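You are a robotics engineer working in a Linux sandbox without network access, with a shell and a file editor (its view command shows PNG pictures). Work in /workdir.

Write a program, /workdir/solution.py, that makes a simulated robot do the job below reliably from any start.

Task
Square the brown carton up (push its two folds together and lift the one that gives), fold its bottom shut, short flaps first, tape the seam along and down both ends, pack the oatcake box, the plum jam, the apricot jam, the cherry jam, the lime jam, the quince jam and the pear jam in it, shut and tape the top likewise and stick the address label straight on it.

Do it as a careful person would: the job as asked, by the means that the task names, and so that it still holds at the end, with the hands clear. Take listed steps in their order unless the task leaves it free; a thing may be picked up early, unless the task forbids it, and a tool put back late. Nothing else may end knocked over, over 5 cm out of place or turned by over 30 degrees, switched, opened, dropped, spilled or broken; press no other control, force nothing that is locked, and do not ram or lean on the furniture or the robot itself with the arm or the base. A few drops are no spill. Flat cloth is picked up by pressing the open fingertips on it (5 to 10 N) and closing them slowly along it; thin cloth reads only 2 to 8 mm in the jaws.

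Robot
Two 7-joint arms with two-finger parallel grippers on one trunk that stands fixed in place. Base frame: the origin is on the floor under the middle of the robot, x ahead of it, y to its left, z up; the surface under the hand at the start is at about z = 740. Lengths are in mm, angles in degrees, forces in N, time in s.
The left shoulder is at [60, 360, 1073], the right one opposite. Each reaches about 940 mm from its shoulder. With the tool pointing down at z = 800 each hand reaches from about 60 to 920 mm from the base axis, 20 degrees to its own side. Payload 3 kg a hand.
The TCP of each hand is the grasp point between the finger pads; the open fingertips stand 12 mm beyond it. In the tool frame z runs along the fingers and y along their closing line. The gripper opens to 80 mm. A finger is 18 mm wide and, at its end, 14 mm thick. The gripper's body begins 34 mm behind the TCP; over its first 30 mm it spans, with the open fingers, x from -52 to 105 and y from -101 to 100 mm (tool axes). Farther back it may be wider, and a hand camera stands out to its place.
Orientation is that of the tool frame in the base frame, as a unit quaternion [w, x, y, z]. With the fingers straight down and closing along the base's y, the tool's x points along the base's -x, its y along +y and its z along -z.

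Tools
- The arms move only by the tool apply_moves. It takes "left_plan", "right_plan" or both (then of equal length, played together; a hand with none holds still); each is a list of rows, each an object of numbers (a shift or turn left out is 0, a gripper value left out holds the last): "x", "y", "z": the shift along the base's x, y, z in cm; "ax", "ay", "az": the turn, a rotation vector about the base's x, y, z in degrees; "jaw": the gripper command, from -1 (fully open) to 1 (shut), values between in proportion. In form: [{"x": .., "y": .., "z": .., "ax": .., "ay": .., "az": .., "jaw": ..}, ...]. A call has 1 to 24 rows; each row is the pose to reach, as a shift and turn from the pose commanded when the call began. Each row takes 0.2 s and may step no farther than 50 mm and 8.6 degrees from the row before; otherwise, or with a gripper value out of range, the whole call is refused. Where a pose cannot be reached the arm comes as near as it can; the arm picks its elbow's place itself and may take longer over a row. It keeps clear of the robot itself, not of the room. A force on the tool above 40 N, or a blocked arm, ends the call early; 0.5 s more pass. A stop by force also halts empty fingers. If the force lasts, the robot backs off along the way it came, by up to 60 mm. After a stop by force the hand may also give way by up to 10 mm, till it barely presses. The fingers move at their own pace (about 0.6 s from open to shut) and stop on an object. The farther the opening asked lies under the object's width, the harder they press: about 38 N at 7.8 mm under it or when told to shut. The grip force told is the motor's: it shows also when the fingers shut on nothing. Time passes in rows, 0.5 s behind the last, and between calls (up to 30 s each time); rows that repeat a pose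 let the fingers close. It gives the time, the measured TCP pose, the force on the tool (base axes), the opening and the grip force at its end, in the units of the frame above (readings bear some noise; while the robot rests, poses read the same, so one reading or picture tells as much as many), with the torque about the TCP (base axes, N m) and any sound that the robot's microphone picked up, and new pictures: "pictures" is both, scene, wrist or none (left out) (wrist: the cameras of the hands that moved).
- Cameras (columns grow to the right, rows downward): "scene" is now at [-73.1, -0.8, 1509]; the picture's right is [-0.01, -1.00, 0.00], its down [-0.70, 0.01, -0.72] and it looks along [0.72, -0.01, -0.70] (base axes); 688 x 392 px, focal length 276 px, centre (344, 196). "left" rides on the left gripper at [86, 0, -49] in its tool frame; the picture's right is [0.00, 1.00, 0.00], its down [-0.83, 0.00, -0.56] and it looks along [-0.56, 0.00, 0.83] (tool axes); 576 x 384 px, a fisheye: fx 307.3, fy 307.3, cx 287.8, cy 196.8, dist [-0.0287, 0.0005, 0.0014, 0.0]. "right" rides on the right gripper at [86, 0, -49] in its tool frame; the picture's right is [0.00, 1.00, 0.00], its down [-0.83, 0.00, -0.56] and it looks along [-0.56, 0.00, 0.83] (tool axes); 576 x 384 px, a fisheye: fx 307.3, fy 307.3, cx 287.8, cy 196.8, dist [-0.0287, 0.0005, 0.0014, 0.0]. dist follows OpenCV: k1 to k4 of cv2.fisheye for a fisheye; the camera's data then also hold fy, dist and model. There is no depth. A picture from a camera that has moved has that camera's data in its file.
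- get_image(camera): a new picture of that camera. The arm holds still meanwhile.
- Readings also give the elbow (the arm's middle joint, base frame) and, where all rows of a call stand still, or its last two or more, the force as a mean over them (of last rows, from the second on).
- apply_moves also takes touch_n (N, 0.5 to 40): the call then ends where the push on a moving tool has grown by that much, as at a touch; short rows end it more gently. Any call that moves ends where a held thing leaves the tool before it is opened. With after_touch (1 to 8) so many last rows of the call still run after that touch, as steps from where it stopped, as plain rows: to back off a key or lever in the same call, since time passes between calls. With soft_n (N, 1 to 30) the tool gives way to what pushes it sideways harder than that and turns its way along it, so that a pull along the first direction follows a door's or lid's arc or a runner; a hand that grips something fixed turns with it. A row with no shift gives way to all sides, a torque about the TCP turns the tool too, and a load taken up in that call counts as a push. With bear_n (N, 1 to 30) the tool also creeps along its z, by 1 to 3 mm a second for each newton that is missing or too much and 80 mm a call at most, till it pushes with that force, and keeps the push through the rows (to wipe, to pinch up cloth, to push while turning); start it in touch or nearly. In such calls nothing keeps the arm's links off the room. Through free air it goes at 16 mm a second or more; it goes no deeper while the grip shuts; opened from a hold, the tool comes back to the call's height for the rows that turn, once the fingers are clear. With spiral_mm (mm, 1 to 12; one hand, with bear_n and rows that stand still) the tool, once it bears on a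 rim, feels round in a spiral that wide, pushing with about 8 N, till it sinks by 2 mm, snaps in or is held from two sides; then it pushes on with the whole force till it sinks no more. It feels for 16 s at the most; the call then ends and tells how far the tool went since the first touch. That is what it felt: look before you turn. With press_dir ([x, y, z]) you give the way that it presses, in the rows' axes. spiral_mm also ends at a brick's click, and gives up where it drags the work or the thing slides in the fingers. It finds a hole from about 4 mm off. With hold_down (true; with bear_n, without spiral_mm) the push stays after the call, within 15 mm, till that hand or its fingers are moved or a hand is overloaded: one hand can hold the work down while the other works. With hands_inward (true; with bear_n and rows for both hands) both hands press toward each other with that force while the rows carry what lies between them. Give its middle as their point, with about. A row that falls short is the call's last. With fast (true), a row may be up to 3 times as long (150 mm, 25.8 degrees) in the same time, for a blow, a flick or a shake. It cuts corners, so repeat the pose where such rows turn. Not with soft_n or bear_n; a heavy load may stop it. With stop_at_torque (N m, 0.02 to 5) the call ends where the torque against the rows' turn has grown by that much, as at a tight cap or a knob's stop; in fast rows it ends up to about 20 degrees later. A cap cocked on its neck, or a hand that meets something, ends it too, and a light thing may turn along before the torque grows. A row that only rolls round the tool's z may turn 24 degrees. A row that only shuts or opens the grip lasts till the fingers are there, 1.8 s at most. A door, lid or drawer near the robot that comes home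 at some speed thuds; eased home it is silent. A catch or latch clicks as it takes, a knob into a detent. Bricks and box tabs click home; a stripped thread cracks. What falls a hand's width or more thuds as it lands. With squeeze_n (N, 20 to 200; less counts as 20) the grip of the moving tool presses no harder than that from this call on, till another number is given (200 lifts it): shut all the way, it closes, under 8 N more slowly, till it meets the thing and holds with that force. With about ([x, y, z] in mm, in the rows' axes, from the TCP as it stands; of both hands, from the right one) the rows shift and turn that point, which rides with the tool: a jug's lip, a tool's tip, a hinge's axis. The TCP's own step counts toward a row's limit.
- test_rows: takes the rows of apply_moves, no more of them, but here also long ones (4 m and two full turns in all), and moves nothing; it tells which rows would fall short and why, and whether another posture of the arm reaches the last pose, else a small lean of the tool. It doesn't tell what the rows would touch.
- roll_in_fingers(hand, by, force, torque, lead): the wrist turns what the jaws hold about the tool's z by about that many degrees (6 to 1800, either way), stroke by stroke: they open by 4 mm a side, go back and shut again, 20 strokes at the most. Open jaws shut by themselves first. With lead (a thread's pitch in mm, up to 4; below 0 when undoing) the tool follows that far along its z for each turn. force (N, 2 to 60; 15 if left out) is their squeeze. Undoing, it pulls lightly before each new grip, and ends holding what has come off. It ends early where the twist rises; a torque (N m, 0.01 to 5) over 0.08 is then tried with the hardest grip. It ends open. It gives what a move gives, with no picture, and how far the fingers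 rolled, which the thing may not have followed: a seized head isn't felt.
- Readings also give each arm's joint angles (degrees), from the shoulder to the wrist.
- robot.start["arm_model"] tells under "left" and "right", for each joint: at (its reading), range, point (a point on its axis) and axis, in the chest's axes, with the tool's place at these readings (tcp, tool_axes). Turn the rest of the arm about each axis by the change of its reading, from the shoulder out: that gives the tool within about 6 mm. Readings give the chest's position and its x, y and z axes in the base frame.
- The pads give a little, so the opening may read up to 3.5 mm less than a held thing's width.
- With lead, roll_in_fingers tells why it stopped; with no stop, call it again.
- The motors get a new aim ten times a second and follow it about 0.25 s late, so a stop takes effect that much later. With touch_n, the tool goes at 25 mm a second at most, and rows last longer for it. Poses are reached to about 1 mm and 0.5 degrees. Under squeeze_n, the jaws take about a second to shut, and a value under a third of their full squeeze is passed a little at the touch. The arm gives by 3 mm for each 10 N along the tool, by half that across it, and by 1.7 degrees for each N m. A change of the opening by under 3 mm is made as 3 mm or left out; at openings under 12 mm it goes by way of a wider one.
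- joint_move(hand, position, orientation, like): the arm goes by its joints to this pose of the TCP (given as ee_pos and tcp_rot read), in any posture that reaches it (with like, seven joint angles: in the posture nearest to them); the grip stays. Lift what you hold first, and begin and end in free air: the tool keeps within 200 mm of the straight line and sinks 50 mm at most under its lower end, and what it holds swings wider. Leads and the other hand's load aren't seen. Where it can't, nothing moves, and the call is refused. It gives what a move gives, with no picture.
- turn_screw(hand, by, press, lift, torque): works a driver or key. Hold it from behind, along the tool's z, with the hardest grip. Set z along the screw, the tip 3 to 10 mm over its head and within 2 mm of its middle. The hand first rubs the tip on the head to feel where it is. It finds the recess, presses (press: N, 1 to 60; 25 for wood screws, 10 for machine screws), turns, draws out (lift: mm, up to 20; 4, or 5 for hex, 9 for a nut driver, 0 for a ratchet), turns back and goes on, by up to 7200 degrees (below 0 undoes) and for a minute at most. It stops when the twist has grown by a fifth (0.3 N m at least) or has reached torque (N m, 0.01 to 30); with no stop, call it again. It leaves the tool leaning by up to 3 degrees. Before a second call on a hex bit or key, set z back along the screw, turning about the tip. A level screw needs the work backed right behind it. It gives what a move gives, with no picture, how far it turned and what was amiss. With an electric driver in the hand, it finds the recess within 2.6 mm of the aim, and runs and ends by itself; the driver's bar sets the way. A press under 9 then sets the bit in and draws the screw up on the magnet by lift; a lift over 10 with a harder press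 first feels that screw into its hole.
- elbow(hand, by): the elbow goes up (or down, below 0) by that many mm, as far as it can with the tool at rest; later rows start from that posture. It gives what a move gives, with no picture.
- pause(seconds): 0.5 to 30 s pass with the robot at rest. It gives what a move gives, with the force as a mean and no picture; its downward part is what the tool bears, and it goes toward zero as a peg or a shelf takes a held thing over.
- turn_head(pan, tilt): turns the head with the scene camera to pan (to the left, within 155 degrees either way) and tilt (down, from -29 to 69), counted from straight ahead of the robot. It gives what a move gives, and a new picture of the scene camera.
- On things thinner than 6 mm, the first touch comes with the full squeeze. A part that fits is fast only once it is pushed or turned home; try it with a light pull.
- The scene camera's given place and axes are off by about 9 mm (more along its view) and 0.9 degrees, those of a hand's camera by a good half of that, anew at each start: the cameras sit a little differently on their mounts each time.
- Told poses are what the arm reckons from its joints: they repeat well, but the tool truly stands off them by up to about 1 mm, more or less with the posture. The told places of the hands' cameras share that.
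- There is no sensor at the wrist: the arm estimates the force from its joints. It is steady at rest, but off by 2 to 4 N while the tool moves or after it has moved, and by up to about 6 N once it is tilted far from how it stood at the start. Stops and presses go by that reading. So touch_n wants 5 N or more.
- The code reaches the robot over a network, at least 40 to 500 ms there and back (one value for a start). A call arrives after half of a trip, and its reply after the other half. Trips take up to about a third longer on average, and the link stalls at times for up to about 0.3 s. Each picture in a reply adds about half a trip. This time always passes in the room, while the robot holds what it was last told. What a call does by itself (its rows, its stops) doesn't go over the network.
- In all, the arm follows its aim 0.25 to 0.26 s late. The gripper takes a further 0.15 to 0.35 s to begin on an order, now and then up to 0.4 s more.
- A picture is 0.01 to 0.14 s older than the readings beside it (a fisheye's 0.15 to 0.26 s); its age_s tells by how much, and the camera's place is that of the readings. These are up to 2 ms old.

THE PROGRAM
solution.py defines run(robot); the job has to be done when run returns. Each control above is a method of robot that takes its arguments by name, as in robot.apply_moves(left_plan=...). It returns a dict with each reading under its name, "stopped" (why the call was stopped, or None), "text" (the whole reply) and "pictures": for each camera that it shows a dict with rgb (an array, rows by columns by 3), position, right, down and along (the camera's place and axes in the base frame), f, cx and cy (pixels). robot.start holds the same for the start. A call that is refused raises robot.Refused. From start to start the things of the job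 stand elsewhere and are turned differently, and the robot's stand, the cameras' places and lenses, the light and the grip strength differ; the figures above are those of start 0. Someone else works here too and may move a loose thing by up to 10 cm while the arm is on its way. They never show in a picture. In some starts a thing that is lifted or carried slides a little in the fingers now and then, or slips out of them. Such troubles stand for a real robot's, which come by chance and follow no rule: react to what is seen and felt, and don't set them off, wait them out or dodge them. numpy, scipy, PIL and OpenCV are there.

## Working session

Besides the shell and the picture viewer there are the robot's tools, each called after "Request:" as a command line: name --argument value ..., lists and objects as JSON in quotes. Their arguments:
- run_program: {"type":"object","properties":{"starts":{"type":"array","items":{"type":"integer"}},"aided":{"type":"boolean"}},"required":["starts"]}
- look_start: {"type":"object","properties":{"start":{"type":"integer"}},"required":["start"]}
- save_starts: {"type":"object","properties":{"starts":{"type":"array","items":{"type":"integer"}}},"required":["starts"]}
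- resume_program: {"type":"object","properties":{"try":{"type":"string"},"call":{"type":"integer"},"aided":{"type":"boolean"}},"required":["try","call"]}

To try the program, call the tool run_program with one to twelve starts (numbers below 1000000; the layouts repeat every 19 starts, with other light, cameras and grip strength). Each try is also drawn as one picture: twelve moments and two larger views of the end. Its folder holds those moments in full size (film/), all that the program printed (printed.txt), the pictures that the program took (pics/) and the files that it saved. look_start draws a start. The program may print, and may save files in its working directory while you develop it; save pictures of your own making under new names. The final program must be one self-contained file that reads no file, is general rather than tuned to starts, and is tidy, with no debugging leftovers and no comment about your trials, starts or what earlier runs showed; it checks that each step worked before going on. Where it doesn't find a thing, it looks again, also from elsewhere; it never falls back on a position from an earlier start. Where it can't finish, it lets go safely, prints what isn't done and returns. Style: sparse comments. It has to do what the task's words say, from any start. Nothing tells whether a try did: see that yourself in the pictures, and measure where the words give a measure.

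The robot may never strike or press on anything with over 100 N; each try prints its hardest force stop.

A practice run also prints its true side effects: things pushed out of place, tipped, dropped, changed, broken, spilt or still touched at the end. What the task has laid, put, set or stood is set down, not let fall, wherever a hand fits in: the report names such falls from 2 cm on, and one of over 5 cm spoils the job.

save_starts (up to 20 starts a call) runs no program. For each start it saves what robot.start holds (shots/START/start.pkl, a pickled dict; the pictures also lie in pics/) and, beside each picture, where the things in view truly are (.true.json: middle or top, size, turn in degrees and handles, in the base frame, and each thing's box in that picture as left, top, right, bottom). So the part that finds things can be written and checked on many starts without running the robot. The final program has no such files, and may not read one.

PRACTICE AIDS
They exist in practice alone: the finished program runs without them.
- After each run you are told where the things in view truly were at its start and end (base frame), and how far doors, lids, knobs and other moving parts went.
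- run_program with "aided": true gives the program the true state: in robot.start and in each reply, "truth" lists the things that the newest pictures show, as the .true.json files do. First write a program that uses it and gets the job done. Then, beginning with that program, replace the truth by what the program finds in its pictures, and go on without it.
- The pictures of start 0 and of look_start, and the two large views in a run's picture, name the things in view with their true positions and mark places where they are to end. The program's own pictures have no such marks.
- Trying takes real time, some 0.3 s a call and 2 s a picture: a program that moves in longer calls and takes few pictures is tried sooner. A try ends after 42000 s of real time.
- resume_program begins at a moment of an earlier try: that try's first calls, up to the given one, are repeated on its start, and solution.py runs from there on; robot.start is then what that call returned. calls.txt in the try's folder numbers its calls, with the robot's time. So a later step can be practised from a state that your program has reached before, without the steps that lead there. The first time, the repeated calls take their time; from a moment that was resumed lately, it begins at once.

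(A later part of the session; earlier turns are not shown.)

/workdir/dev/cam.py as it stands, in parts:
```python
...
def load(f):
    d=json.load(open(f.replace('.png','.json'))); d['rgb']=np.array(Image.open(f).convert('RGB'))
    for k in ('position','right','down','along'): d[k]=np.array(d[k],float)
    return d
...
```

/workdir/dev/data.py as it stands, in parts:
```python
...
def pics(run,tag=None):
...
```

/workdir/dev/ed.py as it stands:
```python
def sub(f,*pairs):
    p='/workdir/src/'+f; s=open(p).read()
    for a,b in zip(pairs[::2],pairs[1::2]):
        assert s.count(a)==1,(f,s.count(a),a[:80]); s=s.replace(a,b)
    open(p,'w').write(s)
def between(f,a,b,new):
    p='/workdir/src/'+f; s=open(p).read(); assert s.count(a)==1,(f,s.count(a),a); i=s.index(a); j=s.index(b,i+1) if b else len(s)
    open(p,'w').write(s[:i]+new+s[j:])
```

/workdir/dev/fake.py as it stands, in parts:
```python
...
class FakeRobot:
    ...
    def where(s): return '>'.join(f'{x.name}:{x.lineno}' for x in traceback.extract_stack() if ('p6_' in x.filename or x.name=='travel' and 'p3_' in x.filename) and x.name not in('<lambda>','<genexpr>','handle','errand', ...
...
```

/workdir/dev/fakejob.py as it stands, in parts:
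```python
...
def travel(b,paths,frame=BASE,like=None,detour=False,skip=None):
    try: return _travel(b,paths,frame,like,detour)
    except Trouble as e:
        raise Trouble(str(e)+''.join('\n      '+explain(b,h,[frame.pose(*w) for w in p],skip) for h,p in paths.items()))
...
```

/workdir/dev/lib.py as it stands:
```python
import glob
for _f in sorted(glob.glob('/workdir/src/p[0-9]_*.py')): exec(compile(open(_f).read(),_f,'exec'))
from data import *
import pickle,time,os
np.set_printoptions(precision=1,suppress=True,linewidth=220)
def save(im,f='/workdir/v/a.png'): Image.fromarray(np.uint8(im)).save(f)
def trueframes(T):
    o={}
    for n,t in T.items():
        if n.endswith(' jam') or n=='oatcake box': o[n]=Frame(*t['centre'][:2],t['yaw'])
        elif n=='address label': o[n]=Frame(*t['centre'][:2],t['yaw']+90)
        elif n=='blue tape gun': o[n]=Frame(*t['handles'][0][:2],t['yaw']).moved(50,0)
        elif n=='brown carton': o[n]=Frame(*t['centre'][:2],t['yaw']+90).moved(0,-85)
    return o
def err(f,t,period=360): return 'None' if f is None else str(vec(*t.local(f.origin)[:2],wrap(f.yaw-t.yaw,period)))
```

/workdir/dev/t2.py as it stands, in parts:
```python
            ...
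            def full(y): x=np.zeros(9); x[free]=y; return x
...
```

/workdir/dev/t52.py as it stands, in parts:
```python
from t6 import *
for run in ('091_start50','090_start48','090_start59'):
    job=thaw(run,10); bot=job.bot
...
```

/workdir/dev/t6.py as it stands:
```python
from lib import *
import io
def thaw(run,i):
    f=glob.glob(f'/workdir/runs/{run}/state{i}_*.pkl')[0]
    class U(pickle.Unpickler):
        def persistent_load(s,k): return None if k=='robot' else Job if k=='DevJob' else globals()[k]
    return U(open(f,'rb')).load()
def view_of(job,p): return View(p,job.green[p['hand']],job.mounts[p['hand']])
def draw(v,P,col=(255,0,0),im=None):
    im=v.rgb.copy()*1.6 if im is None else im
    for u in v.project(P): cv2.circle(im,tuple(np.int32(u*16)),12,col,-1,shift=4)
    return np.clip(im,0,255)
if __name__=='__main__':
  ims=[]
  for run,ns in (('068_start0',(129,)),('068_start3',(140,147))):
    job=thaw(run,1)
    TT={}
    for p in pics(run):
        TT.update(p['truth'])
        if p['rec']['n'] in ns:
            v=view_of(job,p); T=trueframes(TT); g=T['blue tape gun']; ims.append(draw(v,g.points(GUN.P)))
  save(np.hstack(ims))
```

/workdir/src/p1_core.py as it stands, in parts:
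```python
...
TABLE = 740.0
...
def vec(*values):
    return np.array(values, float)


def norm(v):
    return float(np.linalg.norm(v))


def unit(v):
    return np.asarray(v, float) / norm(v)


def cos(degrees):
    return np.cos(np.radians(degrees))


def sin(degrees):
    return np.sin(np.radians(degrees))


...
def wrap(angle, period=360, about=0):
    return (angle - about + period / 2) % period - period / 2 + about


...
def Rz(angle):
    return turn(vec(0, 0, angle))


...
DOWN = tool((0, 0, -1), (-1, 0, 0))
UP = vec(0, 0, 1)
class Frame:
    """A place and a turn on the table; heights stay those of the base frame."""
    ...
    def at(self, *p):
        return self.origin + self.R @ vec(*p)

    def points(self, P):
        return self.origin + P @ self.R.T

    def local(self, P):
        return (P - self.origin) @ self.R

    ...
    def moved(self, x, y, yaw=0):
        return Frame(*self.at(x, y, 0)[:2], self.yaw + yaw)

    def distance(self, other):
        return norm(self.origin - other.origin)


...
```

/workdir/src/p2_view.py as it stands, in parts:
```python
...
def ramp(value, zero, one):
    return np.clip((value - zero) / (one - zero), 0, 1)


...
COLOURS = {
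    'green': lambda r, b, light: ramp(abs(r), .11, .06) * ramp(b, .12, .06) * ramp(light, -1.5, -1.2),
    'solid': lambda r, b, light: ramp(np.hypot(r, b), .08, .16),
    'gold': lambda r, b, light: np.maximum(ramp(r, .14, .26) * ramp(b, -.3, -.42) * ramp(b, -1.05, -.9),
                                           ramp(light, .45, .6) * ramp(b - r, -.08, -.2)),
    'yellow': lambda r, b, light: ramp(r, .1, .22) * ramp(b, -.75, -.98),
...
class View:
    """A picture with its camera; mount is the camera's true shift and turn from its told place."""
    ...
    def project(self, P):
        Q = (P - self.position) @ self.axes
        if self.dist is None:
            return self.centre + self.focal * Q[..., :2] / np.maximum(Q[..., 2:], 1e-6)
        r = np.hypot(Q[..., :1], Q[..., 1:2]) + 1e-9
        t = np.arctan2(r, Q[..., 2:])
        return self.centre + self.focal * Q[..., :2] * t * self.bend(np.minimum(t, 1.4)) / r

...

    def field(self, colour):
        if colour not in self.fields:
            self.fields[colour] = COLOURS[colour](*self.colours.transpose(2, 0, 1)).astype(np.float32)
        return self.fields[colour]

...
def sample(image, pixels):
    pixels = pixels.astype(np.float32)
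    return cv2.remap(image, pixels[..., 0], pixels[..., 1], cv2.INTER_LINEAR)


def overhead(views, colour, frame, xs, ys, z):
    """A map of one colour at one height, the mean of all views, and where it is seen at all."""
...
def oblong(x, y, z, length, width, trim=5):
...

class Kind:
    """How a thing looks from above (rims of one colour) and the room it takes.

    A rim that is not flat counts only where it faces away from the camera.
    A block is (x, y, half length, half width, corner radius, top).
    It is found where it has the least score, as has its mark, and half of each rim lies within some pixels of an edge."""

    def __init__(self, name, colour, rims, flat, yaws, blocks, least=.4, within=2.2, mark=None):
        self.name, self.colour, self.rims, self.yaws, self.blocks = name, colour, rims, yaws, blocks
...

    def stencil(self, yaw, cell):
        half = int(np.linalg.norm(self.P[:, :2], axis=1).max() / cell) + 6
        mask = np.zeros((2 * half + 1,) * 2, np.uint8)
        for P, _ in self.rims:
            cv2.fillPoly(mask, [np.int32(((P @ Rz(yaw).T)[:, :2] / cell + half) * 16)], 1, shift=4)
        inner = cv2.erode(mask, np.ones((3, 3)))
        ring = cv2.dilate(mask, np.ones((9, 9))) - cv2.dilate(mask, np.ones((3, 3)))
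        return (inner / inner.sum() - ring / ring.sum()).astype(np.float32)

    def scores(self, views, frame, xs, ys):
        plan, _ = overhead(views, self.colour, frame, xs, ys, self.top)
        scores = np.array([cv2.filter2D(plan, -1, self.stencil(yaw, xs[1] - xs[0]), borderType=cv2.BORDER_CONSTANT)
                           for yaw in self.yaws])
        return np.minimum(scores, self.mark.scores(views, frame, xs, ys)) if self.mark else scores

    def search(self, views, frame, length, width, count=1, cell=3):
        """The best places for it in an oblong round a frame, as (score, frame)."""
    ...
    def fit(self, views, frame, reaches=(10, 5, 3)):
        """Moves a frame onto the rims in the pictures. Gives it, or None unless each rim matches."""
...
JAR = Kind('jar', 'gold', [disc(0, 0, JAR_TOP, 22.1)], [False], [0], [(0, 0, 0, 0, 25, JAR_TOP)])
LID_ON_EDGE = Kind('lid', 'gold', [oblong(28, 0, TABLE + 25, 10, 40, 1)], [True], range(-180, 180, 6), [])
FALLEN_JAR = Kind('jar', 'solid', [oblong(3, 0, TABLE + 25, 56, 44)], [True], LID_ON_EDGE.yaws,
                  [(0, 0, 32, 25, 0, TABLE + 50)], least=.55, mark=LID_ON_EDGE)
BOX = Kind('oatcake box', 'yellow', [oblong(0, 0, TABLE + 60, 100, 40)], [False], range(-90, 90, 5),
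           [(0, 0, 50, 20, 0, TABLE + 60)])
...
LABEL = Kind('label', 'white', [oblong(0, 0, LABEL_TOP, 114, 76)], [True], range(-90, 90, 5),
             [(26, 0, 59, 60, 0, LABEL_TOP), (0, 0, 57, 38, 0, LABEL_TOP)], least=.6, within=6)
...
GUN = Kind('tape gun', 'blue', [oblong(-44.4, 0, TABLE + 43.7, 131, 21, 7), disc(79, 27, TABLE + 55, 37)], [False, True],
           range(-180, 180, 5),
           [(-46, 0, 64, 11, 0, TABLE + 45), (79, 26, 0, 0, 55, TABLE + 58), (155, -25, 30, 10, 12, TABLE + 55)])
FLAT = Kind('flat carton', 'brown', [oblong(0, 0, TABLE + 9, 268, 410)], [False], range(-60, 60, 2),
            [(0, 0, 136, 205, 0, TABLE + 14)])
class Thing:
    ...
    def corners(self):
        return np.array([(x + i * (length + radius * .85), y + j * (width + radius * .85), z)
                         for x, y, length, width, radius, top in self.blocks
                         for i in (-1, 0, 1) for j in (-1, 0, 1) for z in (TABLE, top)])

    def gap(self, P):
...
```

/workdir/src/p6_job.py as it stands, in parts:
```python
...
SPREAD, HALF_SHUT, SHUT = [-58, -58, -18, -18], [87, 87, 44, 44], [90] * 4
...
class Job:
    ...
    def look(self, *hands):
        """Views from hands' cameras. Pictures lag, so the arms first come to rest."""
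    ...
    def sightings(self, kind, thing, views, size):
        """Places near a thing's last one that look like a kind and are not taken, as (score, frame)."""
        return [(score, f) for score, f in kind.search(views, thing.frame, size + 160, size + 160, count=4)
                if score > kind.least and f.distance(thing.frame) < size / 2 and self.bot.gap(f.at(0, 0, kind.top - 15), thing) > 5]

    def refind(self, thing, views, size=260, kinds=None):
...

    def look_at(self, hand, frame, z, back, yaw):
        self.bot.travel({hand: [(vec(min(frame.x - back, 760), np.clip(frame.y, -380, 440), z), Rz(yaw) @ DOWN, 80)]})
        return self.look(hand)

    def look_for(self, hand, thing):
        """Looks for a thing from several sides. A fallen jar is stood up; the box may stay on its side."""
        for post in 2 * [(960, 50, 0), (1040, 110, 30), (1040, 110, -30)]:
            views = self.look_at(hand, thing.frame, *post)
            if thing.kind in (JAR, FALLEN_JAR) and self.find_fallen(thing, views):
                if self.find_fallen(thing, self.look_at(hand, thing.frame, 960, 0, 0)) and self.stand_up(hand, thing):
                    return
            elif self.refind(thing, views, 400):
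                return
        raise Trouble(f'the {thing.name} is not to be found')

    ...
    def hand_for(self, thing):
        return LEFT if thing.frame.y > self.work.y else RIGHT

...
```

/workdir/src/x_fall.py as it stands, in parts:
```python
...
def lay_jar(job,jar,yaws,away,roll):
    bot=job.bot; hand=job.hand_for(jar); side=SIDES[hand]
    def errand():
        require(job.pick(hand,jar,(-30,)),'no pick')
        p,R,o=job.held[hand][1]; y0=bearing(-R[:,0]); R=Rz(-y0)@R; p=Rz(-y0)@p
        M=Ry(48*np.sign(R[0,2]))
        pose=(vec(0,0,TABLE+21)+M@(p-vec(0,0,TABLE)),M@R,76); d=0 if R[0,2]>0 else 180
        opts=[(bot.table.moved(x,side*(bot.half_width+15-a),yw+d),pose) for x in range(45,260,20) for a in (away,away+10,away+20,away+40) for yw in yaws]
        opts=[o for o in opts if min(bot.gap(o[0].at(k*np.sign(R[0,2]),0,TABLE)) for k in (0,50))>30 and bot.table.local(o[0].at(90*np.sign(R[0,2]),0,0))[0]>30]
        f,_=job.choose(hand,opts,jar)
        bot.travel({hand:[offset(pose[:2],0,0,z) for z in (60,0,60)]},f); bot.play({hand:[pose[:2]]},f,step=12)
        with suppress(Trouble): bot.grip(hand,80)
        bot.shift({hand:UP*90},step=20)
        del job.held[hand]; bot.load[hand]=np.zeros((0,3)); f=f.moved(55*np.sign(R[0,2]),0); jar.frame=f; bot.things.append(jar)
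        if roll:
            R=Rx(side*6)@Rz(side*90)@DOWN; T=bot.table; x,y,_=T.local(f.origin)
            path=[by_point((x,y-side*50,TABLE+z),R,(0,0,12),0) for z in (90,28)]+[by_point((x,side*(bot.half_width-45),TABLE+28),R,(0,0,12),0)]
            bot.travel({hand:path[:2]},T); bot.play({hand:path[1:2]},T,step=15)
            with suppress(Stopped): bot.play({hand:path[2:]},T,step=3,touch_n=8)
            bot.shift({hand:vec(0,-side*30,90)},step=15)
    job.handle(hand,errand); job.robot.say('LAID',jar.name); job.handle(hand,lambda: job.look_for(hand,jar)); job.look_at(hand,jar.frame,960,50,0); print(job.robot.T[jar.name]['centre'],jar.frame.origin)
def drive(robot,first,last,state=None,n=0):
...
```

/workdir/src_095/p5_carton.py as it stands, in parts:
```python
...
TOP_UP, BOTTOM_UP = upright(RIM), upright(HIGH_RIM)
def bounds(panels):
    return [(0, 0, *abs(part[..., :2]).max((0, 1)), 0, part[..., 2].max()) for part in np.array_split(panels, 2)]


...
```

```bash
cd /workdir/dev; cat > t68.py <<'E'
from t6 import *
import sys
C=pickle.load(open('/tmp/fallen.pkl','rb'))
COLOURS['solid']=lambda r,b,light: ramp(np.hypot(r,b),.08,.16)*ramp(np.hypot(r-.16,b-.085),.04,.08)
K={'oatcake box':BOX,'address label':LABEL,'blue tape gun':GUN,'brown carton':FLAT}
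SOLID=Kind('jar','solid',FALLEN_JAR.rims,[True],FALLEN_JAR.yaws,[])
from scipy.ndimage import maximum_filter
def prep():
  out=[]
  for run,p,n,t,TT,g,m,tb in C:
    v=View(p,g,m); F=trueframes(TT); f=Frame(*t['centre'][:2],0)
    things=[Thing(K.get(k,JAR),fr) for k,fr in F.items() if k!=n and not(k=='brown carton' and p['rec']['tag']=='packing')]
    if p['rec']['tag']=='packing': c=Thing(FLAT,Frame(*tb[4:])); c.blocks=bounds(TOP_UP(SPREAD)); things.append(c)
    c=Frame(*(v.position[:2]+(f.origin[:2]-v.position[:2])*.5),0)
    xs=np.arange(-200,200,3); P=c.points(np.dstack([*np.meshgrid(xs,xs),np.full((len(xs),)*2,TABLE+10)]))
    free=np.min([th.gap(P) for th in things],0)>5
    yield run,p,n,t,v,f,c,xs,P,free,tb
if __name__=='__main__':
  rows=[]
  for run,p,n,t,v,f,c,xs,P,free,tb in prep():
    s=SOLID.scores([v],c,xs,xs); l=LID_ON_EDGE.scores([v],c,xs,xs); near=np.linalg.norm(P[...,:2]-f.origin[:2],axis=2)<30
    row=[]
    for name,sc in (('min',np.minimum(s,l)),('max3',np.minimum(s,maximum_filter(l,(3,3,3))+.1)),('sum',np.minimum(s,.6*s+.4*maximum_filter(l,(1,3,3))).clip(None,maximum_filter(l,(1,3,3))+.3))):
        a=np.where(near,sc,-1); k,j,i=np.unravel_index(a.argmax(),a.shape); far=np.where(~near&free,sc,-1).max()
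        row.append((a.max(),far,norm(P[j,i,:2]-f.origin[:2]),wrap(SOLID.yaws[k]-t['yaw']-90,180)))
    rows.append(row)
    d=v.position[:2]-f.origin[:2]
    if row[0][0]<.7 or abs(row[0][3])>12: print(run[2:3]+run[-2:],p['rec']['n'],n[:4],'d%3.0f'%norm(d),*['| %.2f %.2f %2.0f %3.0f'%r for r in row])
  R=np.array(rows); np.set_printoptions(precision=2); print('false',np.percentile(R[:,:,1],(50,90,100),axis=0).T,'err',np.percentile(R[:,:,2],(50,90),axis=0).T,np.percentile(abs(R[:,:,3]),(50,80),axis=0).T)
E
python3 t68.py
```

```text
619 207 quin d237 | 0.62 0.43 14   7 | 0.67 0.48  6  25 | 0.64 0.45  3  25
619 210 quin d201 | 0.68 0.38  3  13 | 0.70 0.45  6 -23 | 0.68 0.42  7  13
619 229 quin d187 | 0.72 0.68  4  13 | 0.75 0.75 13 -17 | 0.74 0.72 10 -11
619 235 quin d205 | 0.63 0.62 10   1 | 0.63 0.62  5  13 | 0.63 0.62  6   1
619 238 quin d197 | 0.67 0.38  6 -11 | 0.68 0.43  3 -35 | 0.67 0.41  6 -11
619 254 quin d195 | 0.65 0.65  4   1 | 0.67 0.76  7 -17 | 0.65 0.73  5  13
826 176 cher d207 | 0.58 0.53 12  -8 | 0.65 0.62  6  -8 | 0.64 0.62  8  -8
826 179 cher d161 | 0.64 0.60  9  -8 | 0.74 0.60  5  -8 | 0.72 0.60  5  -2
826 193 apri d238 | 0.70 0.68  5  -5 | 0.78 0.78 19   1 | 0.73 0.78 19   7
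826 193 cher d249 | 0.57 0.68 17  22 | 0.70 0.78 29  16 | 0.70 0.78 29  16
826 205 cher d133 | 0.67 0.69  4   4 | 0.69 0.79  5  10 | 0.69 0.77  5  10
826 208 cher d 82 | 0.70 0.68  5  10 | 0.70 0.77  5  10 | 0.70 0.74  5  10
826 230 quin d164 | 0.70 0.61 22  -2 | 0.70 0.71 24  -8 | 0.70 0.67 22  -2
826 233 pear d214 | 0.66 0.73  9  15 | 0.71 0.78  4   9 | 0.70 0.78 11 -87
826 253 quin d192 | 0.69 0.67 22  -2 | 0.69 0.77 25  -2 | 0.69 0.76 25  -2
826 259 pear d217 | 0.64 0.66  6  15 | 0.68 0.68  7  75 | 0.65 0.68  3  81
826 271 pear d257 | 0.49 0.66 13 -15 | 0.56 0.74 14 -21 | 0.56 0.70 14 -21
826 274 pear d214 | 0.63 0.65  5   9 | 0.64 0.67  9  81 | 0.63 0.67  5   9
826 289 pear d228 | 0.61 0.66  3  15 | 0.65 0.76  4  21 | 0.67 0.75 12  81
826 292 pear d229 | 0.59 0.66  2 -15 | 0.65 0.76  4  21 | 0.70 0.75 12  81
757 43 quin d252 | 0.62 0.45 12  19 | 0.62 0.53 22  67 | 0.62 0.50 12  19
757 46 quin d248 | 0.70 0.47 10  19 | 0.70 0.56 15 -11 | 0.70 0.52 10  19
757 52 quin d252 | 0.64 0.43 12  19 | 0.65 0.53 22  67 | 0.64 0.51 12  19
757 55 quin d248 | 0.70 0.48 14  37 | 0.70 0.52 15 -11 | 0.70 0.50 14  37
760 77 plum d190 | 0.75 0.47 14 -18 | 0.76 0.57 10 -18 | 0.76 0.54 10 -18
760 80 plum d235 | 0.66 0.66  6 -18 | 0.66 0.68  6 -18 | 0.66 0.67  6 -18
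761 43 quin d217 | 0.62 0.54 25  42 | 0.66 0.61 26  66 | 0.62 0.59 25  54
761 46 quin d220 | 0.68 0.50 24  42 | 0.70 0.65 25  54 | 0.69 0.63 25  42
761 49 quin d232 | 0.49 0.46 22  18 | 0.49 0.46 25  18 | 0.49 0.46 25  18
761 72 cher d226 | 0.60 0.67 18   9 | 0.64 0.78 20  15 | 0.64 0.77 20   9
761 78 cher d227 | 0.65 0.69 17   9 | 0.66 0.79 20   9 | 0.66 0.82 20   9
761 81 cher d226 | 0.60 0.67 17   9 | 0.62 0.79 20  15 | 0.61 0.78 20   9
761 87 cher d227 | 0.64 0.69 17   9 | 0.66 0.79 23  21 | 0.66 0.80 20   9
false [[0.56 0.68 0.73]
 [0.62 0.78 0.79]
 [0.6  0.78 0.82]] err [[ 8.4  16.96]
 [ 6.89 22.11]
 [ 6.98 20.25]] [[ 7.  14.6]
 [ 9.  18. ]
 [ 7.5 17.6]]
```

```bash
cd /workdir/dev; cat > t69.py <<'E'
from t6 import *
import sys
C=pickle.load(open('/tmp/fallen.pkl','rb'))
COLOURS['solid']=lambda r,b,light: ramp(np.hypot(r,b),.08,.16)*ramp(np.hypot(r-.16,b-.085),.04,.08)
K={'oatcake box':BOX,'address label':LABEL,'blue tape gun':GUN,'brown carton':FLAT}
def band(near,far,radius,start):
    P=np.array([vec(x,radius*cos(a),TABLE+25+radius*sin(a)) for x,way in ((near,1),(far,-1)) for a in np.linspace(start,180-start,9)[::way]])
    return P,0*P
class K3(Kind):
    def stencil(self,yaw,cell,slant):
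        half=int(np.linalg.norm(self.P[:,:2],axis=1).max()/cell)+12
        mask=np.zeros((2*half+1,)*2,np.uint8)
        for P,_ in self.rims:
            Q=(P@Rz(yaw).T)[:,:2]+(self.top-P[:,2:])*slant
            cv2.fillPoly(mask,[np.int32((Q/cell+half)*16)],1,shift=4)
        inner=cv2.erode(mask,np.ones((3,3)))
        if not inner.any(): inner=mask
        ring=cv2.dilate(mask,np.ones((9,9)))-cv2.dilate(mask,np.ones((3,3)))
        return (inner/inner.sum()-ring/ring.sum()).astype(np.float32)
    def scores(self,views,frame,xs,ys):
        plan,_=overhead(views,self.colour,frame,xs,ys,self.top)
        ray=frame.local(views[0].position)-UP*self.top; slant=ray[:2]/ray[2]
        scores=np.array([cv2.filter2D(plan,-1,self.stencil(yaw,xs[1]-xs[0],slant),borderType=cv2.BORDER_CONSTANT) for yaw in self.yaws])
        return (scores+self.mark.scores(views,frame,xs,ys))/2 if self.mark else scores
LID3=K3('lid','gold',[band(23,33,23,15)],[True],range(-180,180,6),[])
J3=K3('jar','solid',[oblong(2,0,TABLE+25+22*sin(a),58,44*cos(a),1) for a in (-50,-25,0,25,50)],[True]*5,LID3.yaws,[],mark=LID3)
def hide(v,things):
    for th in things:
        cv2.fillConvexPoly(v.clear,cv2.convexHull(np.int32(v.project(th.frame.points(th.corners())))),0)
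def prep():
  for run,p,n,t,TT,g,m,tb in C:
    v=View(p,g,m); F=trueframes(TT); f=Frame(*t['centre'][:2],0)
    things=[Thing(K.get(k,JAR),fr) for k,fr in F.items() if k!=n and not(k=='brown carton' and p['rec']['tag']=='packing')]
    if p['rec']['tag']=='packing': c=Thing(FLAT,Frame(*tb[4:])); c.blocks=bounds(TOP_UP(SPREAD)); things.append(c)
    yield run,p,n,t,v,f,things,tb
if __name__=='__main__':
  rows=[]
  for run,p,n,t,v,f,things,tb in prep():
    s,g=J3.search([v],f,60,60,cell=2)[0]; s0,g0=FALLEN_JAR.search([v],f,60,60)[0]
    row=[(s0,g0.distance(f),wrap(g0.yaw-t['yaw']-90,180)),(s,g.distance(f),wrap(g.yaw-t['yaw']-90,180))]
    rows.append(row); d=v.position[:2]-f.origin[:2]
    if s<.6 or abs(row[1][2])>12 or row[1][1]>7 or abs(wrap(g.yaw-g0.yaw))>90: print(run[2:3]+run[-2:],p['rec']['n'],n[:4],'d%3.0f'%norm(d),*['| %.2f %2.0f %3.0f'%r for r in row],round(wrap(g.yaw-g0.yaw)),(g.origin-f.origin)[:2])
  R=np.array(rows); np.set_printoptions(precision=2); print('score',np.percentile(R[:,:,0],(0,10,50),axis=0).T,'err',np.percentile(R[:,:,1],(50,90),axis=0).T,np.percentile(abs(R[:,:,2]),(50,80),axis=0).T)
E
python3 t69.py
```

```text
619 195 apri d129 | 0.75  8 -86 | 0.67 18  -2 84 [  0. -18.]
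619 198 apri d 87 | 0.70 11  82 | 0.72  0   4 102 [0. 0.]
619 201 apri d150 | 0.81  8  -8 | 0.68 10   4 12 [ 0. 10.]
619 204 apri d121 | 0.81  6  -2 | 0.70 10  -2 -180 [ 0. 10.]
619 229 pear d257 | 0.77  4  -6 | 0.59  2   0 6 [-2.  0.]
826 176 apri d212 | 0.86  9  -5 | 0.83  2   1 -174 [-2.  0.]
826 179 apri d185 | 0.85 11  -5 | 0.82  0   1 -174 [0. 0.]
826 193 apri d238 | 0.82  9  -5 | 0.79  2  -5 -180 [ 0. -2.]
826 199 apri d230 | 0.76  9  13 | 0.80  0   1 168 [0. 0.]
826 230 quin d164 | 0.30 15  -8 | 0.62  3 -20 168 [-2.  2.]
826 233 pear d214 | 0.77  9  15 | 0.60  2 -39 -54 [ 0. -2.]
826 253 quin d192 | 0.28 12   4 | 0.59  4  -8 168 [0. 4.]
826 271 pear d257 | 0.48 11 -15 | 0.37 15  51 66 [-6. 14.]
551 388 pear d177 | 0.61  9 -86 | 0.75  0  -2 -96 [0. 0.]
757 88 cher d182 | 0.04 28  65 | 0.64  2 -13 102 [0. 2.]
757 94 cher d197 | 0.01 22 -55 | 0.58  2  -7 48 [-2.  0.]
760 77 plum d190 | 0.03 24 -54 | 0.56  3  -6 48 [-2.  2.]
761 43 quin d217 | 0.36 15  36 | 0.57  2  18 -18 [2. 0.]
761 46 quin d220 | 0.21 23  54 | 0.53  0  12 -42 [0. 0.]
761 49 quin d232 | 0.04  4  54 | 0.43  0  -6 -60 [0. 0.]
761 72 cher d226 | 0.09 27  51 | 0.61  2  -9 120 [-2.  0.]
761 78 cher d227 | 0.00 34  33 | 0.52  2  -3 144 [-2.  0.]
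761 81 cher d226 | 0.10 30  51 | 0.60  2  -3 126 [-2.  0.]
761 87 cher d227 | 0.04 34 -39 | 0.52  2  -3 -144 [-2.  0.]
score [[0.   0.09 0.72]
 [0.37 0.59 0.72]] err [[ 8.49 23.27]
 [ 2.    2.83]] [[12.5 36.8]
 [ 3.   8. ]]
```

```bash
cd /workdir/dev; cat > t70.py <<'E'
from t69 import *
np.set_printoptions(precision=2)
import collections; D=collections.defaultdict(list); ims=[]
for run,p,n,t,v,f,things,tb in prep():
    # true axis from truth yaw; which end by the gold score
    cands=[Frame(f.x,f.y,t['yaw']+90+d) for d in (0,180)]
    ray=unit(v.position-vec(f.x,f.y,TABLE+25))
    def pts(F,xs,r):
        a=[a for a in range(20,161,10) if (F.R@vec(0,cos(a),sin(a)))@ray>.5]
        return F.points(np.array([vec(x,r*cos(b),TABLE+25+r*sin(b)) for x in xs for b in a]))
    def col(P): return sample(v.colours,v.project(P)[None])[0]
    def gold(P): return sample(v.field('gold'),v.project(P)[None])[0].mean()
    F=max(cands,key=lambda F:gold(pts(F,(26,28,30),23)))
    D[run[-2:],n[:4]].append((np.median(col(pts(F,(26,28,30),23)),0),np.median(col(pts(F,(-20,-10,0),20)),0),round(wrap(F.yaw-t['yaw']-90))))
for k,v in D.items(): print(k,'lid',np.min([a[0] for a in v],0),np.max([a[0] for a in v],0),'jam',np.min([a[1] for a in v],0),np.max([a[1] for a in v],0),[a[2] for a in v])
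E
python3 t70.py
```

```text
('19', 'apri') lid [ 0.31 -0.59 -0.34] [ 0.34 -0.46 -0.13] jam [ 0.55 -0.64 -0.39] [ 0.58 -0.44 -0.06] [-180, -180, -180, -180]
('19', 'cher') lid [ 0.32 -0.6  -0.33] [ 0.34 -0.51 -0.26] jam [ 0.8   0.11 -0.89] [ 0.96  0.12 -0.77] [-180, -180, -180, -180]
('19', 'lime') lid [ 0.31 -0.62 -0.1 ] [ 0.32 -0.56 -0.04] jam [-0.01 -0.62 -0.02] [ 0.   -0.46  0.1 ] [-180, -180]
('19', 'quin') lid [ 0.26 -0.6  -0.18] [ 0.34 -0.54 -0.07] jam [ 0.66 -0.14 -0.48] [ 0.77 -0.06 -0.24] [-180, -180, -180, -180, -180, -180, -180, -180]
('19', 'pear') lid [ 0.3  -0.62 -0.15] [ 0.35 -0.52  0.03] jam [ 0.23 -0.42 -0.07] [ 0.23 -0.32  0.38] [-180, -180, -180, -180, -180]
('26', 'plum') lid [ 0.33 -0.66 -0.26] [ 0.34 -0.63 -0.19] jam [ 0.3   0.17 -0.83] [ 0.44  0.26 -0.74] [0, 0]
('26', 'apri') lid [ 0.32 -0.65 -0.37] [ 0.35 -0.57 -0.3 ] jam [ 0.53 -0.57 -0.38] [ 0.59 -0.34 -0.2 ] [-180, -180, -180, -180, -180, -180]
('26', 'cher') lid [ 0.32 -0.65 -0.35] [ 0.34 -0.55 -0.05] jam [ 0.22  0.08 -0.77] [0.87 0.1  0.43] [0, 0, 0, 0, 0]
('26', 'lime') lid [ 0.32 -0.64 -0.24] [ 0.34 -0.55 -0.22] jam [-0.01 -0.57 -0.09] [ 0.01 -0.43 -0.07] [0, 0]
('26', 'quin') lid [ 0.29 -0.67 -0.37] [ 0.35 -0.44 -0.12] jam [ 0.59 -0.1  -0.55] [ 0.73 -0.02 -0.4 ] [0, 0, 0, 0, 0, 0, 0]
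('26', 'pear') lid [ 0.32 -0.66 -0.19] [ 0.35 -0.59 -0.  ] jam [ 0.22 -0.38 -0.11] [ 0.23 -0.28  0.31] [0, 0, 0, 0, 0, 0, 0, 0]
('51', 'pear') lid [ 0.34 -0.61 -0.5 ] [ 0.35 -0.54 -0.4 ] jam [ 0.22 -0.24 -0.24] [ 0.23 -0.22  0.09] [0, 0, 0]
('57', 'quin') lid [ 0.3  -0.48 -0.29] [ 0.33 -0.45 -0.19] jam [ 0.71 -0.1  -0.52] [ 0.75 -0.09 -0.48] [-180, -180, -180, -180]
('57', 'cher') lid [ 0.31 -0.6  -0.43] [ 0.34 -0.46 -0.23] jam [ 0.64  0.09 -0.98] [ 0.82  0.11 -0.82] [-180, -180, -180]
('60', 'plum') lid [ 0.31 -0.59 -0.39] [ 0.32 -0.58 -0.39] jam [ 0.21  0.08 -0.93] [ 0.33  0.13 -0.92] [0, 0]
('61', 'quin') lid [ 0.31 -0.6  -0.49] [ 0.35 -0.43 -0.41] jam [ 0.33 -0.02 -0.65] [0.59 0.04 0.11] [0, 0, 0]
('61', 'cher') lid [ 0.33 -0.56 -0.34] [ 0.34 -0.48 -0.25] jam [0.2  0.04 0.06] [0.21 0.06 0.33] [0, 0, 0, 0]
```

```bash
cd /workdir/dev; cat > e.py <<'E'
from ed import *
sub('p2_view.py',
"""    'solid': lambda r, b, light: ramp(np.hypot(r, b), .08, .16),
""","""    'solid': lambda r, b, light: ramp(np.hypot(r, b), .08, .16) * ramp(np.hypot(r - .16, b - .085), .04, .08),
    'brass': lambda r, b, light: ramp(abs(r - .33), .14, .07) * ramp(abs(b + .68), .36, .24),
""",
"""    def field(self, colour):""",
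"""    def hide(self, things):
        for thing in things:
            cv2.fillConvexPoly(self.clear, cv2.convexHull(np.int32(self.project(thing.frame.points(thing.corners())))), 0)

    def field(self, colour):""",
"""class Kind:""",
"""def arch(start, end, radius):
    P = np.array([vec(x, radius * cos(a), TABLE + 25 + radius * sin(a))
                  for x, way in ((start, 1), (end, -1)) for a in np.linspace(15, 165, 9)[::way]])
    return P, 0 * P


class Kind:""",
"""    def stencil(self, yaw, cell):
        half = int(np.linalg.norm(self.P[:, :2], axis=1).max() / cell) + 6
""","""    def stencil(self, yaw, cell, slant):
        half = int((np.linalg.norm(self.P[:, :2], axis=1).max() + np.ptp(self.P[:, 2])) / cell) + 6
""",
"""            cv2.fillPoly(mask, [np.int32(((P @ Rz(yaw).T)[:, :2] / cell + half) * 16)], 1, shift=4)
""","""            outline = (P @ Rz(yaw).T)[:, :2] + (self.top - P[:, 2:]) * slant
            cv2.fillPoly(mask, [np.int32((outline / cell + half) * 16)], 1, shift=4)
""",
"""        scores = np.array([cv2.filter2D(plan, -1, self.stencil(yaw, xs[1] - xs[0]), borderType=cv2.BORDER_CONSTANT)
                           for yaw in self.yaws])
        return np.minimum(scores, self.mark.scores(views, frame, xs, ys)) if self.mark else scores
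""","""        x, y, z = frame.local(np.mean([view.position for view in views], 0))
        stencils = [self.stencil(yaw, xs[1] - xs[0], vec(x, y) / (z - self.top)) for yaw in self.yaws]
        scores = np.array([cv2.filter2D(plan, -1, stencil, borderType=cv2.BORDER_CONSTANT) for stencil in stencils])
        return np.sqrt(scores.clip(0) * self.mark.scores(views, frame, xs, ys).clip(0)) if self.mark else scores
""",
"""LID_ON_EDGE = Kind('lid', 'gold', [oblong(28, 0, TABLE + 25, 10, 40, 1)], [True], range(-180, 180, 6), [])
FALLEN_JAR = Kind('jar', 'solid', [oblong(3, 0, TABLE + 25, 56, 44)], [True], LID_ON_EDGE.yaws,
                  [(0, 0, 32, 25, 0, TABLE + 50)], least=.55, mark=LID_ON_EDGE)
""","""LID_ON_EDGE = Kind('lid', 'brass', [arch(23, 33, 23)], [True], range(-180, 180, 6), [])
FALLEN_JAR = Kind('jar', 'solid', [oblong(2, 0, TABLE + 25 + 22 * sin(a), 58, 44 * cos(a), 1) for a in range(-50, 51, 25)],
                  [True] * 5, LID_ON_EDGE.yaws, [(0, 0, 32, 25, 0, TABLE + 50)], least=.45, mark=LID_ON_EDGE)
""")
E
python3 e.py; cat > t71.py <<'E'
from t6 import *
C=pickle.load(open('/tmp/fallen.pkl','rb'))
K={'oatcake box':BOX,'address label':LABEL,'blue tape gun':GUN,'brown carton':FLAT}
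rows=[]
for run,p,n,t,TT,g,m,tb in C:
    v=View(p,g,m); F=trueframes(TT); f=Frame(*t['centre'][:2],0)
    def kind(k): return FALLEN_JAR if k.endswith('jam') and TT[k]['centre'][2]<768 else K.get(k,JAR)
    things=[Thing(kind(k),fr.moved(0,0,90*(kind(k) is FALLEN_JAR))) for k,fr in F.items() if k!=n and not(k=='brown carton' and p['rec']['tag']=='packing')]
    if p['rec']['tag']=='packing': c=Thing(FLAT,Frame(*tb[4:])); c.blocks=bounds(TOP_UP(SPREAD)); things.append(c)
    v.hide(things); c=Frame(*(v.position[:2]+(f.origin[:2]-v.position[:2])*.5),0)
    S=FALLEN_JAR.search([v],c,560,560,count=4); tr=max([(s,g) for s,g in S if g.distance(f)<30],default=(0,None),key=lambda a:a[0])
    false=max([s for s,g in S if g.distance(f)>45 and g.distance(c)<200],default=0)
    up=[round(s,2) for s,g in JAR.search([v],c,560,560,count=4) if s>.4 and g.distance(c)<200 and JAR.fit([v],g)]
    s,g=FALLEN_JAR.search([v],tr[1] or f,60,60,cell=2)[0]; j=JAR.search([v],g,120,120)[0][0]
    r=(tr[0],false,s,g.distance(f),wrap(g.yaw-t['yaw']-90,180),j); rows.append(r)
    if tr[0]<.55 or false>.4 or up or r[3]>5 or abs(r[4])>12 or j>s-.15: print(run[2:3]+run[-2:],p['rec']['n'],n[:4],'d%3.0f'%norm(v.position[:2]-f.origin[:2]),'%.2f false %.2f | %.2f %2.0f %3.0f jar %.2f'%r,up)
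np.set_printoptions(precision=2); print(np.percentile(abs(np.array(rows)),(0,10,50,90,100),axis=0))
E
python3 t71.py
```

```text
619 195 apri d129 0.85 false 0.20 | 0.66  3  10 jar 0.53 [0.52]
619 198 apri d 87 0.90 false 0.25 | 0.82  1   4 jar 0.48 [0.5]
619 201 apri d150 0.84 false 0.27 | 0.69  2   4 jar 0.64 [0.66]
619 204 apri d121 0.84 false 0.29 | 0.77  3   4 jar 0.68 [0.69]
619 210 pear d213 0.84 false 0.00 | 0.68  1   0 jar 0.52 [0.51]
619 229 pear d257 0.73 false 0.13 | 0.55  3   6 jar 0.49 [0.48]
619 232 pear d200 0.80 false 0.00 | 0.61  3   6 jar 0.54 [0.56]
826 176 apri d212 0.93 false 0.46 | 0.77  1   1 jar 0.61 [0.6]
826 176 cher d207 0.92 false 0.44 | 0.75  1  -2 jar 0.36 []
826 179 apri d185 0.90 false 0.44 | 0.80  1   1 jar 0.63 [0.64]
826 193 apri d238 0.85 false 0.40 | 0.74  2  -5 jar 0.69 [0.68]
826 193 cher d249 0.88 false 0.44 | 0.72  3   4 jar 0.35 [0.45]
826 199 apri d230 0.88 false 0.32 | 0.78  2  -5 jar 0.76 [0.76]
826 202 apri d179 0.94 false 0.33 | 0.77  1   1 jar 0.59 [0.58]
826 230 lime d125 0.83 false 0.41 | 0.69  2   2 jar 0.20 []
826 230 quin d164 0.80 false 0.53 | 0.54  3  -2 jar 0.20 []
826 233 quin d119 0.83 false 0.42 | 0.64  2  10 jar 0.22 []
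826 233 pear d214 0.82 false 0.00 | 0.74  6  15 jar 0.62 [0.6, 0.52]
826 253 quin d192 0.71 false 0.51 | 0.59  2   4 jar 0.20 []
826 256 quin d125 0.86 false 0.43 | 0.60  3  -2 jar 0.21 []
826 259 pear d217 0.77 false 0.00 | 0.61  4   9 jar 0.49 []
826 271 quin d112 0.82 false 0.44 | 0.57  3   1 jar 0.20 []
826 271 pear d257 0.63 false 0.34 | 0.49  7  21 jar 0.29 []
826 274 pear d214 0.74 false 0.00 | 0.57  3   3 jar 0.47 []
826 289 pear d228 0.76 false 0.13 | 0.63  2   9 jar 0.50 []
826 292 pear d229 0.75 false 0.13 | 0.65  2   3 jar 0.50 []
551 383 pear d163 0.85 false 0.41 | 0.72  3  -8 jar 0.33 []
551 388 pear d177 0.82 false 0.19 | 0.73  1  -2 jar 0.46 [0.45]
757 94 cher d197 0.83 false 0.42 | 0.57  2  -1 jar 0.20 []
760 77 plum d190 0.73 false 0.44 | 0.59  3   6 jar 0.20 []
760 80 plum d235 0.77 false 0.42 | 0.70  3  -6 jar 0.23 []
761 46 quin d220 0.74 false 0.40 | 0.59  1  -6 jar 0.23 []
761 72 cher d226 0.77 false 0.44 | 0.62  3  -9 jar 0.22 []
761 78 cher d227 0.76 false 0.46 | 0.62  2   3 jar 0.20 []
761 81 cher d226 0.77 false 0.47 | 0.60  3  -9 jar 0.22 []
761 87 cher d227 0.75 false 0.45 | 0.61  2   3 jar 0.20 []
[[ 0.59  0.    0.49  0.57  0.    0.14]
 [ 0.74  0.    0.57  1.02  1.    0.2 ]
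 [ 0.84  0.32  0.69  2.24  4.    0.25]
 [ 0.93  0.44  0.79  3.67  9.    0.58]
 [ 0.97  0.53  0.85  7.35 21.    0.76]]
```

```bash
cd /workdir/dev; cat > e.py <<'E'
from ed import *
sub('p2_view.py',"least=.45, mark","least=.56, mark")
sub('p6_job.py',
"""    def look_at(self, hand, frame, z, back, yaw):
        self.bot.travel({hand: [(vec(min(frame.x - back, 760), np.clip(frame.y, -380, 440), z), Rz(yaw) @ DOWN, 80)]})
        return self.look(hand)
""","""    def look_at(self, hand, thing, z, back, yaw):
        \"\"\"A view of where a thing was last, with all other things left out.\"\"\"
        x, y = min(thing.frame.x - back, 760), np.clip(thing.frame.y, -380, 440)
        self.bot.travel({hand: [(vec(x, y, z), Rz(yaw) @ DOWN, 80)]})
        views = self.look(hand)
        views[0].hide(other for other in self.bot.things if other is not thing)
        return views
""",
"self.look_at(hand, thing.frame, *post)","self.look_at(hand, thing, *post)",
"self.look_at(hand, thing.frame, 960, 0, 0)","self.look_at(hand, thing, 960, 0, 0)")
E
python3 e.py; sed -i 's/job.look_at(hand,jar.frame,960/job.look_at(hand,jar,960/' ../src/x_fall.py; grep -n "look_at" ../dev/fake*.py; cat > t72.py <<'E'
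from t6 import *
C=pickle.load(open('/tmp/fallen.pkl','rb'))
K={'oatcake box':BOX,'address label':LABEL,'blue tape gun':GUN,'brown carton':FLAT}
rows=[]; done=set()
for run,p,_,_,TT,g0,m,tb in C:
  if (run,p['rec']['n']) in done: continue
  done.add((run,p['rec']['n']))
  for n,t in p['truth'].items():
    if not n.endswith('jam') or t['centre'][2]<768 or t['centre'][2]>775: continue
    v=View(p,g0,m); F=trueframes(TT); f=Frame(*t['centre'][:2],0)
    if norm(v.position[:2]-f.origin[:2])>260: continue
    def kind(k): return FALLEN_JAR if k.endswith('jam') and TT[k]['centre'][2]<768 else K.get(k,JAR)
    things=[Thing(kind(k),fr.moved(0,0,90*(kind(k) is FALLEN_JAR))) for k,fr in F.items() if k!=n and not(k=='brown carton' and p['rec']['tag']=='packing')]
    if p['rec']['tag']=='packing': c=Thing(FLAT,Frame(*tb[4:])); c.blocks=bounds(TOP_UP(SPREAD)); things.append(c)
    v.hide(things)
    s,g=FALLEN_JAR.search([v],f,160,160)[0]; j,h=JAR.search([v],g,120,120)[0]
    rows.append((s,j,j-s,JAR.fit([v],h) is not None))
    if s>.5 and s>j-.1 or j<.6: print(run[2:3]+run[-2:],p['rec']['n'],n[:4],'d%3.0f'%norm(v.position[:2]-f.origin[:2]),'%.2f %.2f %.2f %d'%rows[-1],np.int32(v.project(vec(*t['centre']))))
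np.set_printoptions(precision=2); print(len(rows),np.percentile(np.array(rows,float),(0,10,50,90,100),axis=0))
E
python3 t72.py | tail -40
```

```text
619 238 lime d 76 0.52 0.45 -0.07 0 [191  -6]
826 295 lime d 56 0.00 0.00 0.00 0 [263 -58]
826 298 lime d 97 0.00 0.00 0.00 0 [ 265 -108]
757 43 lime d 45 0.53 0.52 -0.01 1 [342  -2]
757 46 lime d 88 0.75 0.83 0.08 1 [338  76]
757 52 lime d 45 0.50 0.46 -0.04 1 [343  -4]
757 55 lime d 87 0.76 0.82 0.06 1 [338  78]
757 88 plum d166 0.68 0.55 -0.12 0 [205 196]
757 88 apri d209 0.29 0.23 -0.06 0 [40  0]
757 91 plum d200 0.76 0.84 0.08 1 [176 165]
757 91 apri d163 0.00 0.00 0.00 0 [138 -45]
757 94 plum d229 0.64 0.49 -0.15 0 [290 213]
760 77 apri d 97 0.76 0.64 -0.12 1 [166  14]
760 77 cher d193 0.71 0.67 -0.04 0 [ 98 114]
760 80 apri d 39 0.29 0.14 -0.15 0 [251 -16]
761 43 lime d191 0.47 0.24 -0.23 0 [491  98]
761 46 lime d249 0.37 0.10 -0.28 0 [401 188]
761 49 lime d157 0.00 0.00 0.00 0 [455 -64]
761 49 pear d172 0.45 0.26 -0.19 0 [429 153]
761 78 apri d117 0.77 0.76 -0.01 1 [231 110]
761 87 apri d117 0.79 0.77 -0.02 1 [232 110]
56 [[ 0.    0.   -0.28  0.  ]
 [ 0.33  0.19 -0.12  0.  ]
 [ 0.76  0.98  0.19  1.  ]
 [ 0.79  1.    0.25  1.  ]
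 [ 0.83  1.    0.26  1.  ]]
```

```bash
cd /workdir/dev; cat > e.py <<'E'
from ed import *
sub('p2_view.py',"""    def hide(self, things):
        for thing in things:
            cv2.fillConvexPoly(self.clear, cv2.convexHull(np.int32(self.project(thing.frame.points(thing.corners())))), 0)
""","""    def without(self, things):
        view = copy(self)
        view.clear = self.clear.copy()
        for thing in things:
            outline = self.project(thing.frame.points(thing.corners()))
            cv2.fillConvexPoly(view.clear, cv2.convexHull(np.int32(outline)), 0)
        return view
""")
sub('p6_job.py',
"""    def look_at(self, hand, thing, z, back, yaw):
        \"\"\"A view of where a thing was last, with all other things left out.\"\"\"
        x, y = min(thing.frame.x - back, 760), np.clip(thing.frame.y, -380, 440)
        self.bot.travel({hand: [(vec(x, y, z), Rz(yaw) @ DOWN, 80)]})
        views = self.look(hand)
        views[0].hide(other for other in self.bot.things if other is not thing)
        return views
""","""    def look_at(self, hand, frame, z, back, yaw):
        self.bot.travel({hand: [(vec(min(frame.x - back, 760), np.clip(frame.y, -380, 440), z), Rz(yaw) @ DOWN, 80)]})
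        return self.look(hand)
""",
"self.look_at(hand, thing, *post)","self.look_at(hand, thing.frame, *post)",
"self.look_at(hand, thing, 960, 0, 0)","self.look_at(hand, thing.frame, 960, 0, 0)",
"""        return [(score, f) for score, f in kind.search(views, thing.frame, size + 160, size + 160, count=4)
                if score > kind.least and f.distance(thing.frame) < size / 2 and self.bot.gap(f.at(0, 0, kind.top - 15), thing) > 5]
""","""        views = [view.without(other for other in self.bot.things if other is not thing) for view in views]
        return [(score, f) for score, f in kind.search(views, thing.frame, size + 160, size + 160, count=4)
                if score > kind.least and f.distance(thing.frame) < size / 2]
""")
E
python3 e.py; sed -i 's/job.look_at(hand,jar,960/job.look_at(hand,jar.frame,960/' ../src/x_fall.py; head -30 ../src/p1_core.py; cat data.py
```

```text
"""Squares a flat carton, shuts and tapes its bottom, packs it, shuts and tapes its top, labels it."""
from collections import namedtuple
from contextlib import suppress
from itertools import product

import cv2
import numpy as np
from scipy.optimize import least_squares, linear_sum_assignment
from scipy.spatial.transform import Rotation

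LEFT, RIGHT = 'left', 'right'
SIDES = {LEFT: 1, RIGHT: -1}
TABLE = 740.0


class Trouble(Exception):
    """A step did not work."""


class Stopped(Trouble):
    """A move ended early."""


class Slipped(Trouble):
    """What a hand held has left it."""


def require(condition, complaint):
    if not condition:
        raise Trouble(complaint)
import json,sys,glob,numpy as np,cv2
from PIL import Image
def log(run): return [json.loads(l) for l in open(f'/workdir/runs/{run}/log.jsonl')]
def pics(run,tag=None):
    out=[]
    for r in log(run):
        if r['call']=='get_image' and (tag is None or r['tag'].startswith(tag)):
            p=dict(r['pic']); p['rgb']=np.array(Image.open(f"/workdir/runs/{run}/{r['file']}").convert('RGB')); p['rec']=r; p['hand']=r['camera']
            p['truth']={t['name']:t for t in r.get('truth') or []}
            for k in ('position','right','down','along'): p[k]=np.array(p[k],float)
            out.append(p)
    return out
```

```bash
cd /workdir/dev; cat > e.py <<'E'
from ed import *
sub('p1_core.py',"from itertools import product","from copy import copy\nfrom itertools import product")
sub('p2_view.py',"""            outline = self.project(thing.frame.points(thing.corners()))
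            cv2.fillConvexPoly(view.clear, cv2.convexHull(np.int32(outline)), 0)
""","""            outline = self.project(thing.frame.points(thing.corners()))
            outline = outline[np.linalg.norm(outline - self.centre, axis=1) < 400]
            if len(outline):
                cv2.fillConvexPoly(view.clear, cv2.convexHull(np.int32(outline)), 0)
""")
sub('p6_job.py',"if score > kind.least and f.distance(thing.frame) < size / 2]",
"if score > kind.least and f.distance(thing.frame) < size / 2 and self.bot.gap(f.at(0, 0, kind.top - 15), thing) > 5]")
E
python3 e.py; cat > t73.py <<'E'
from t6 import *
import sys
K={'oatcake box':BOX,'address label':LABEL,'blue tape gun':GUN,'brown carton':FLAT}
rows=[]
for run in sorted(os.listdir('/workdir/runs')):
    if not run.startswith(tuple(sys.argv[1:])) or not glob.glob(f'/workdir/runs/{run}/state1_*'): continue
    job=thaw(run,1); TT={}
    for p in pics(run):
        TT.update(p['truth']); w=p['rec']['where']; tag=p['rec']['tag']
        if not any(k in w for k in('pick:','look_over','peel_label')): continue
        v=view_of(job,p); F=trueframes(TT)
        things={k:Thing(K.get(k,JAR),fr) for k,fr in F.items() if k=='brown carton' or TT[k]['centre'][2]<830 and (k not in K or 1) and not(tag.startswith(('pack','shutting the top','taping the top','stick','draw')) and abs(job.work.local(fr.origin)[:2]).max()<120 and k!='blue tape gun')}
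        if not tag.startswith(('making','squar')):
            c=Thing(FLAT,job.work); c.blocks=bounds(TOP_UP(SPREAD) if tag=='packing' else BOTTOM_UP(HALF_SHUT)); things['brown carton']=c
        cand=[k for k in things if k!='brown carton' and k in p['truth']]
        tcp=vec(*p['rec'][p['hand']+'_ee_pos'])
        if 'look_over' in w: cand=[k for k in cand if job.hand_for(things[k])==p['hand']]
        else: cand=sorted(cand,key=lambda k:norm(things[k].frame.origin[:2]-tcp[:2]))[:1]
        for k in cand:
            t=things[k]; u=v.without(o for o in things.values() if o is not t)
            a=t.kind.search([v],t.frame,30,30) if 0 else t.kind.search([v],t.frame,260,260,count=3); b=t.kind.search([u],t.frame,260,260,count=3)
            a,b=(max([s for s,f in x if f.distance(t.frame)<15],default=0) for x in (a,b))
            rows.append((a,b))
            if a>t.kind.least and b<t.kind.least+.12 and b<a-.05: print(run[-2:],p['rec']['n'],tag[:8],'over' if 'look_over' in w else 'PICK',k[:6],'%.2f %.2f'%(a,b))
print(len(rows))
E
OMP_NUM_THREADS=1 python3 t73.py 095 090 | tail -50
```

```text
Traceback (most recent call last):
  File "/workdir/dev/t73.py", line 16, in <module>
    tcp=vec(*p['rec'][p['hand']+'_ee_pos'])
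             ~~~~~~~~^^^^^^^^^^^^^^^^^^^^^
KeyError: 'left_ee_pos'
```

```bash
cd /workdir/dev; sed -i "s/tcp=vec(\*p\['rec'\]\[p\['hand'\]+'_ee_pos'\])/tcp=v.position+v.axes@vec(0,44,89)/" t73.py; OMP_NUM_THREADS=1 timeout 550 python3 t73.py 095 090 | tail -50
```

```text
48 23 making r PICK oatcak 0.98 0.00
48 35 making r PICK aprico 0.95 0.00
63 240 packing PICK oatcak 0.95 0.00
63 290 packing PICK cherry 0.60 0.00
63 300 packing PICK cherry 0.86 0.00
55 59 making r PICK pear j 0.97 0.00
57 23 making r PICK oatcak 1.00 0.00
388
```

```bash
cd /workdir/dev; cat > t74.py <<'E'
from t6 import *
K={'oatcake box':BOX,'address label':LABEL,'blue tape gun':GUN,'brown carton':FLAT}
ims=[]
for run,N in (('090_start48',23),('090_start48',35),('090_start63',240),('090_start63',300),('095_start55',59),('095_start57',23)):
    job=thaw(run,1); TT={}
    for p in pics(run):
        TT.update(p['truth']); tag=p['rec']['tag']
        if p['rec']['n']!=N: continue
        v=view_of(job,p); F=trueframes(TT)
        things={k:Thing(K.get(k,JAR),fr) for k,fr in F.items()}
        if tag=='packing': c=Thing(FLAT,job.work); c.blocks=bounds(TOP_UP(SPREAD)); things['brown carton']=c
        im=v.rgb*1.4
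        for k,t in things.items():
            u=v.without([t]); m=np.uint8(v.clear-u.clear)
            cs,_=cv2.findContours(m,cv2.RETR_LIST,cv2.CHAIN_APPROX_NONE); cv2.drawContours(im,cs,-1,(255,0,0),1)
            if m.sum(): cv2.putText(im,k[:8],tuple(np.int32(np.mean(np.nonzero(m),1)[::-1])),0,.5,(255,255,255))
        ims.append(np.clip(im,0,255))
save(np.vstack([np.hstack(ims[:3]),np.hstack(ims[3:])]))
E
python3 t74.py
```

```text
(no output)
```

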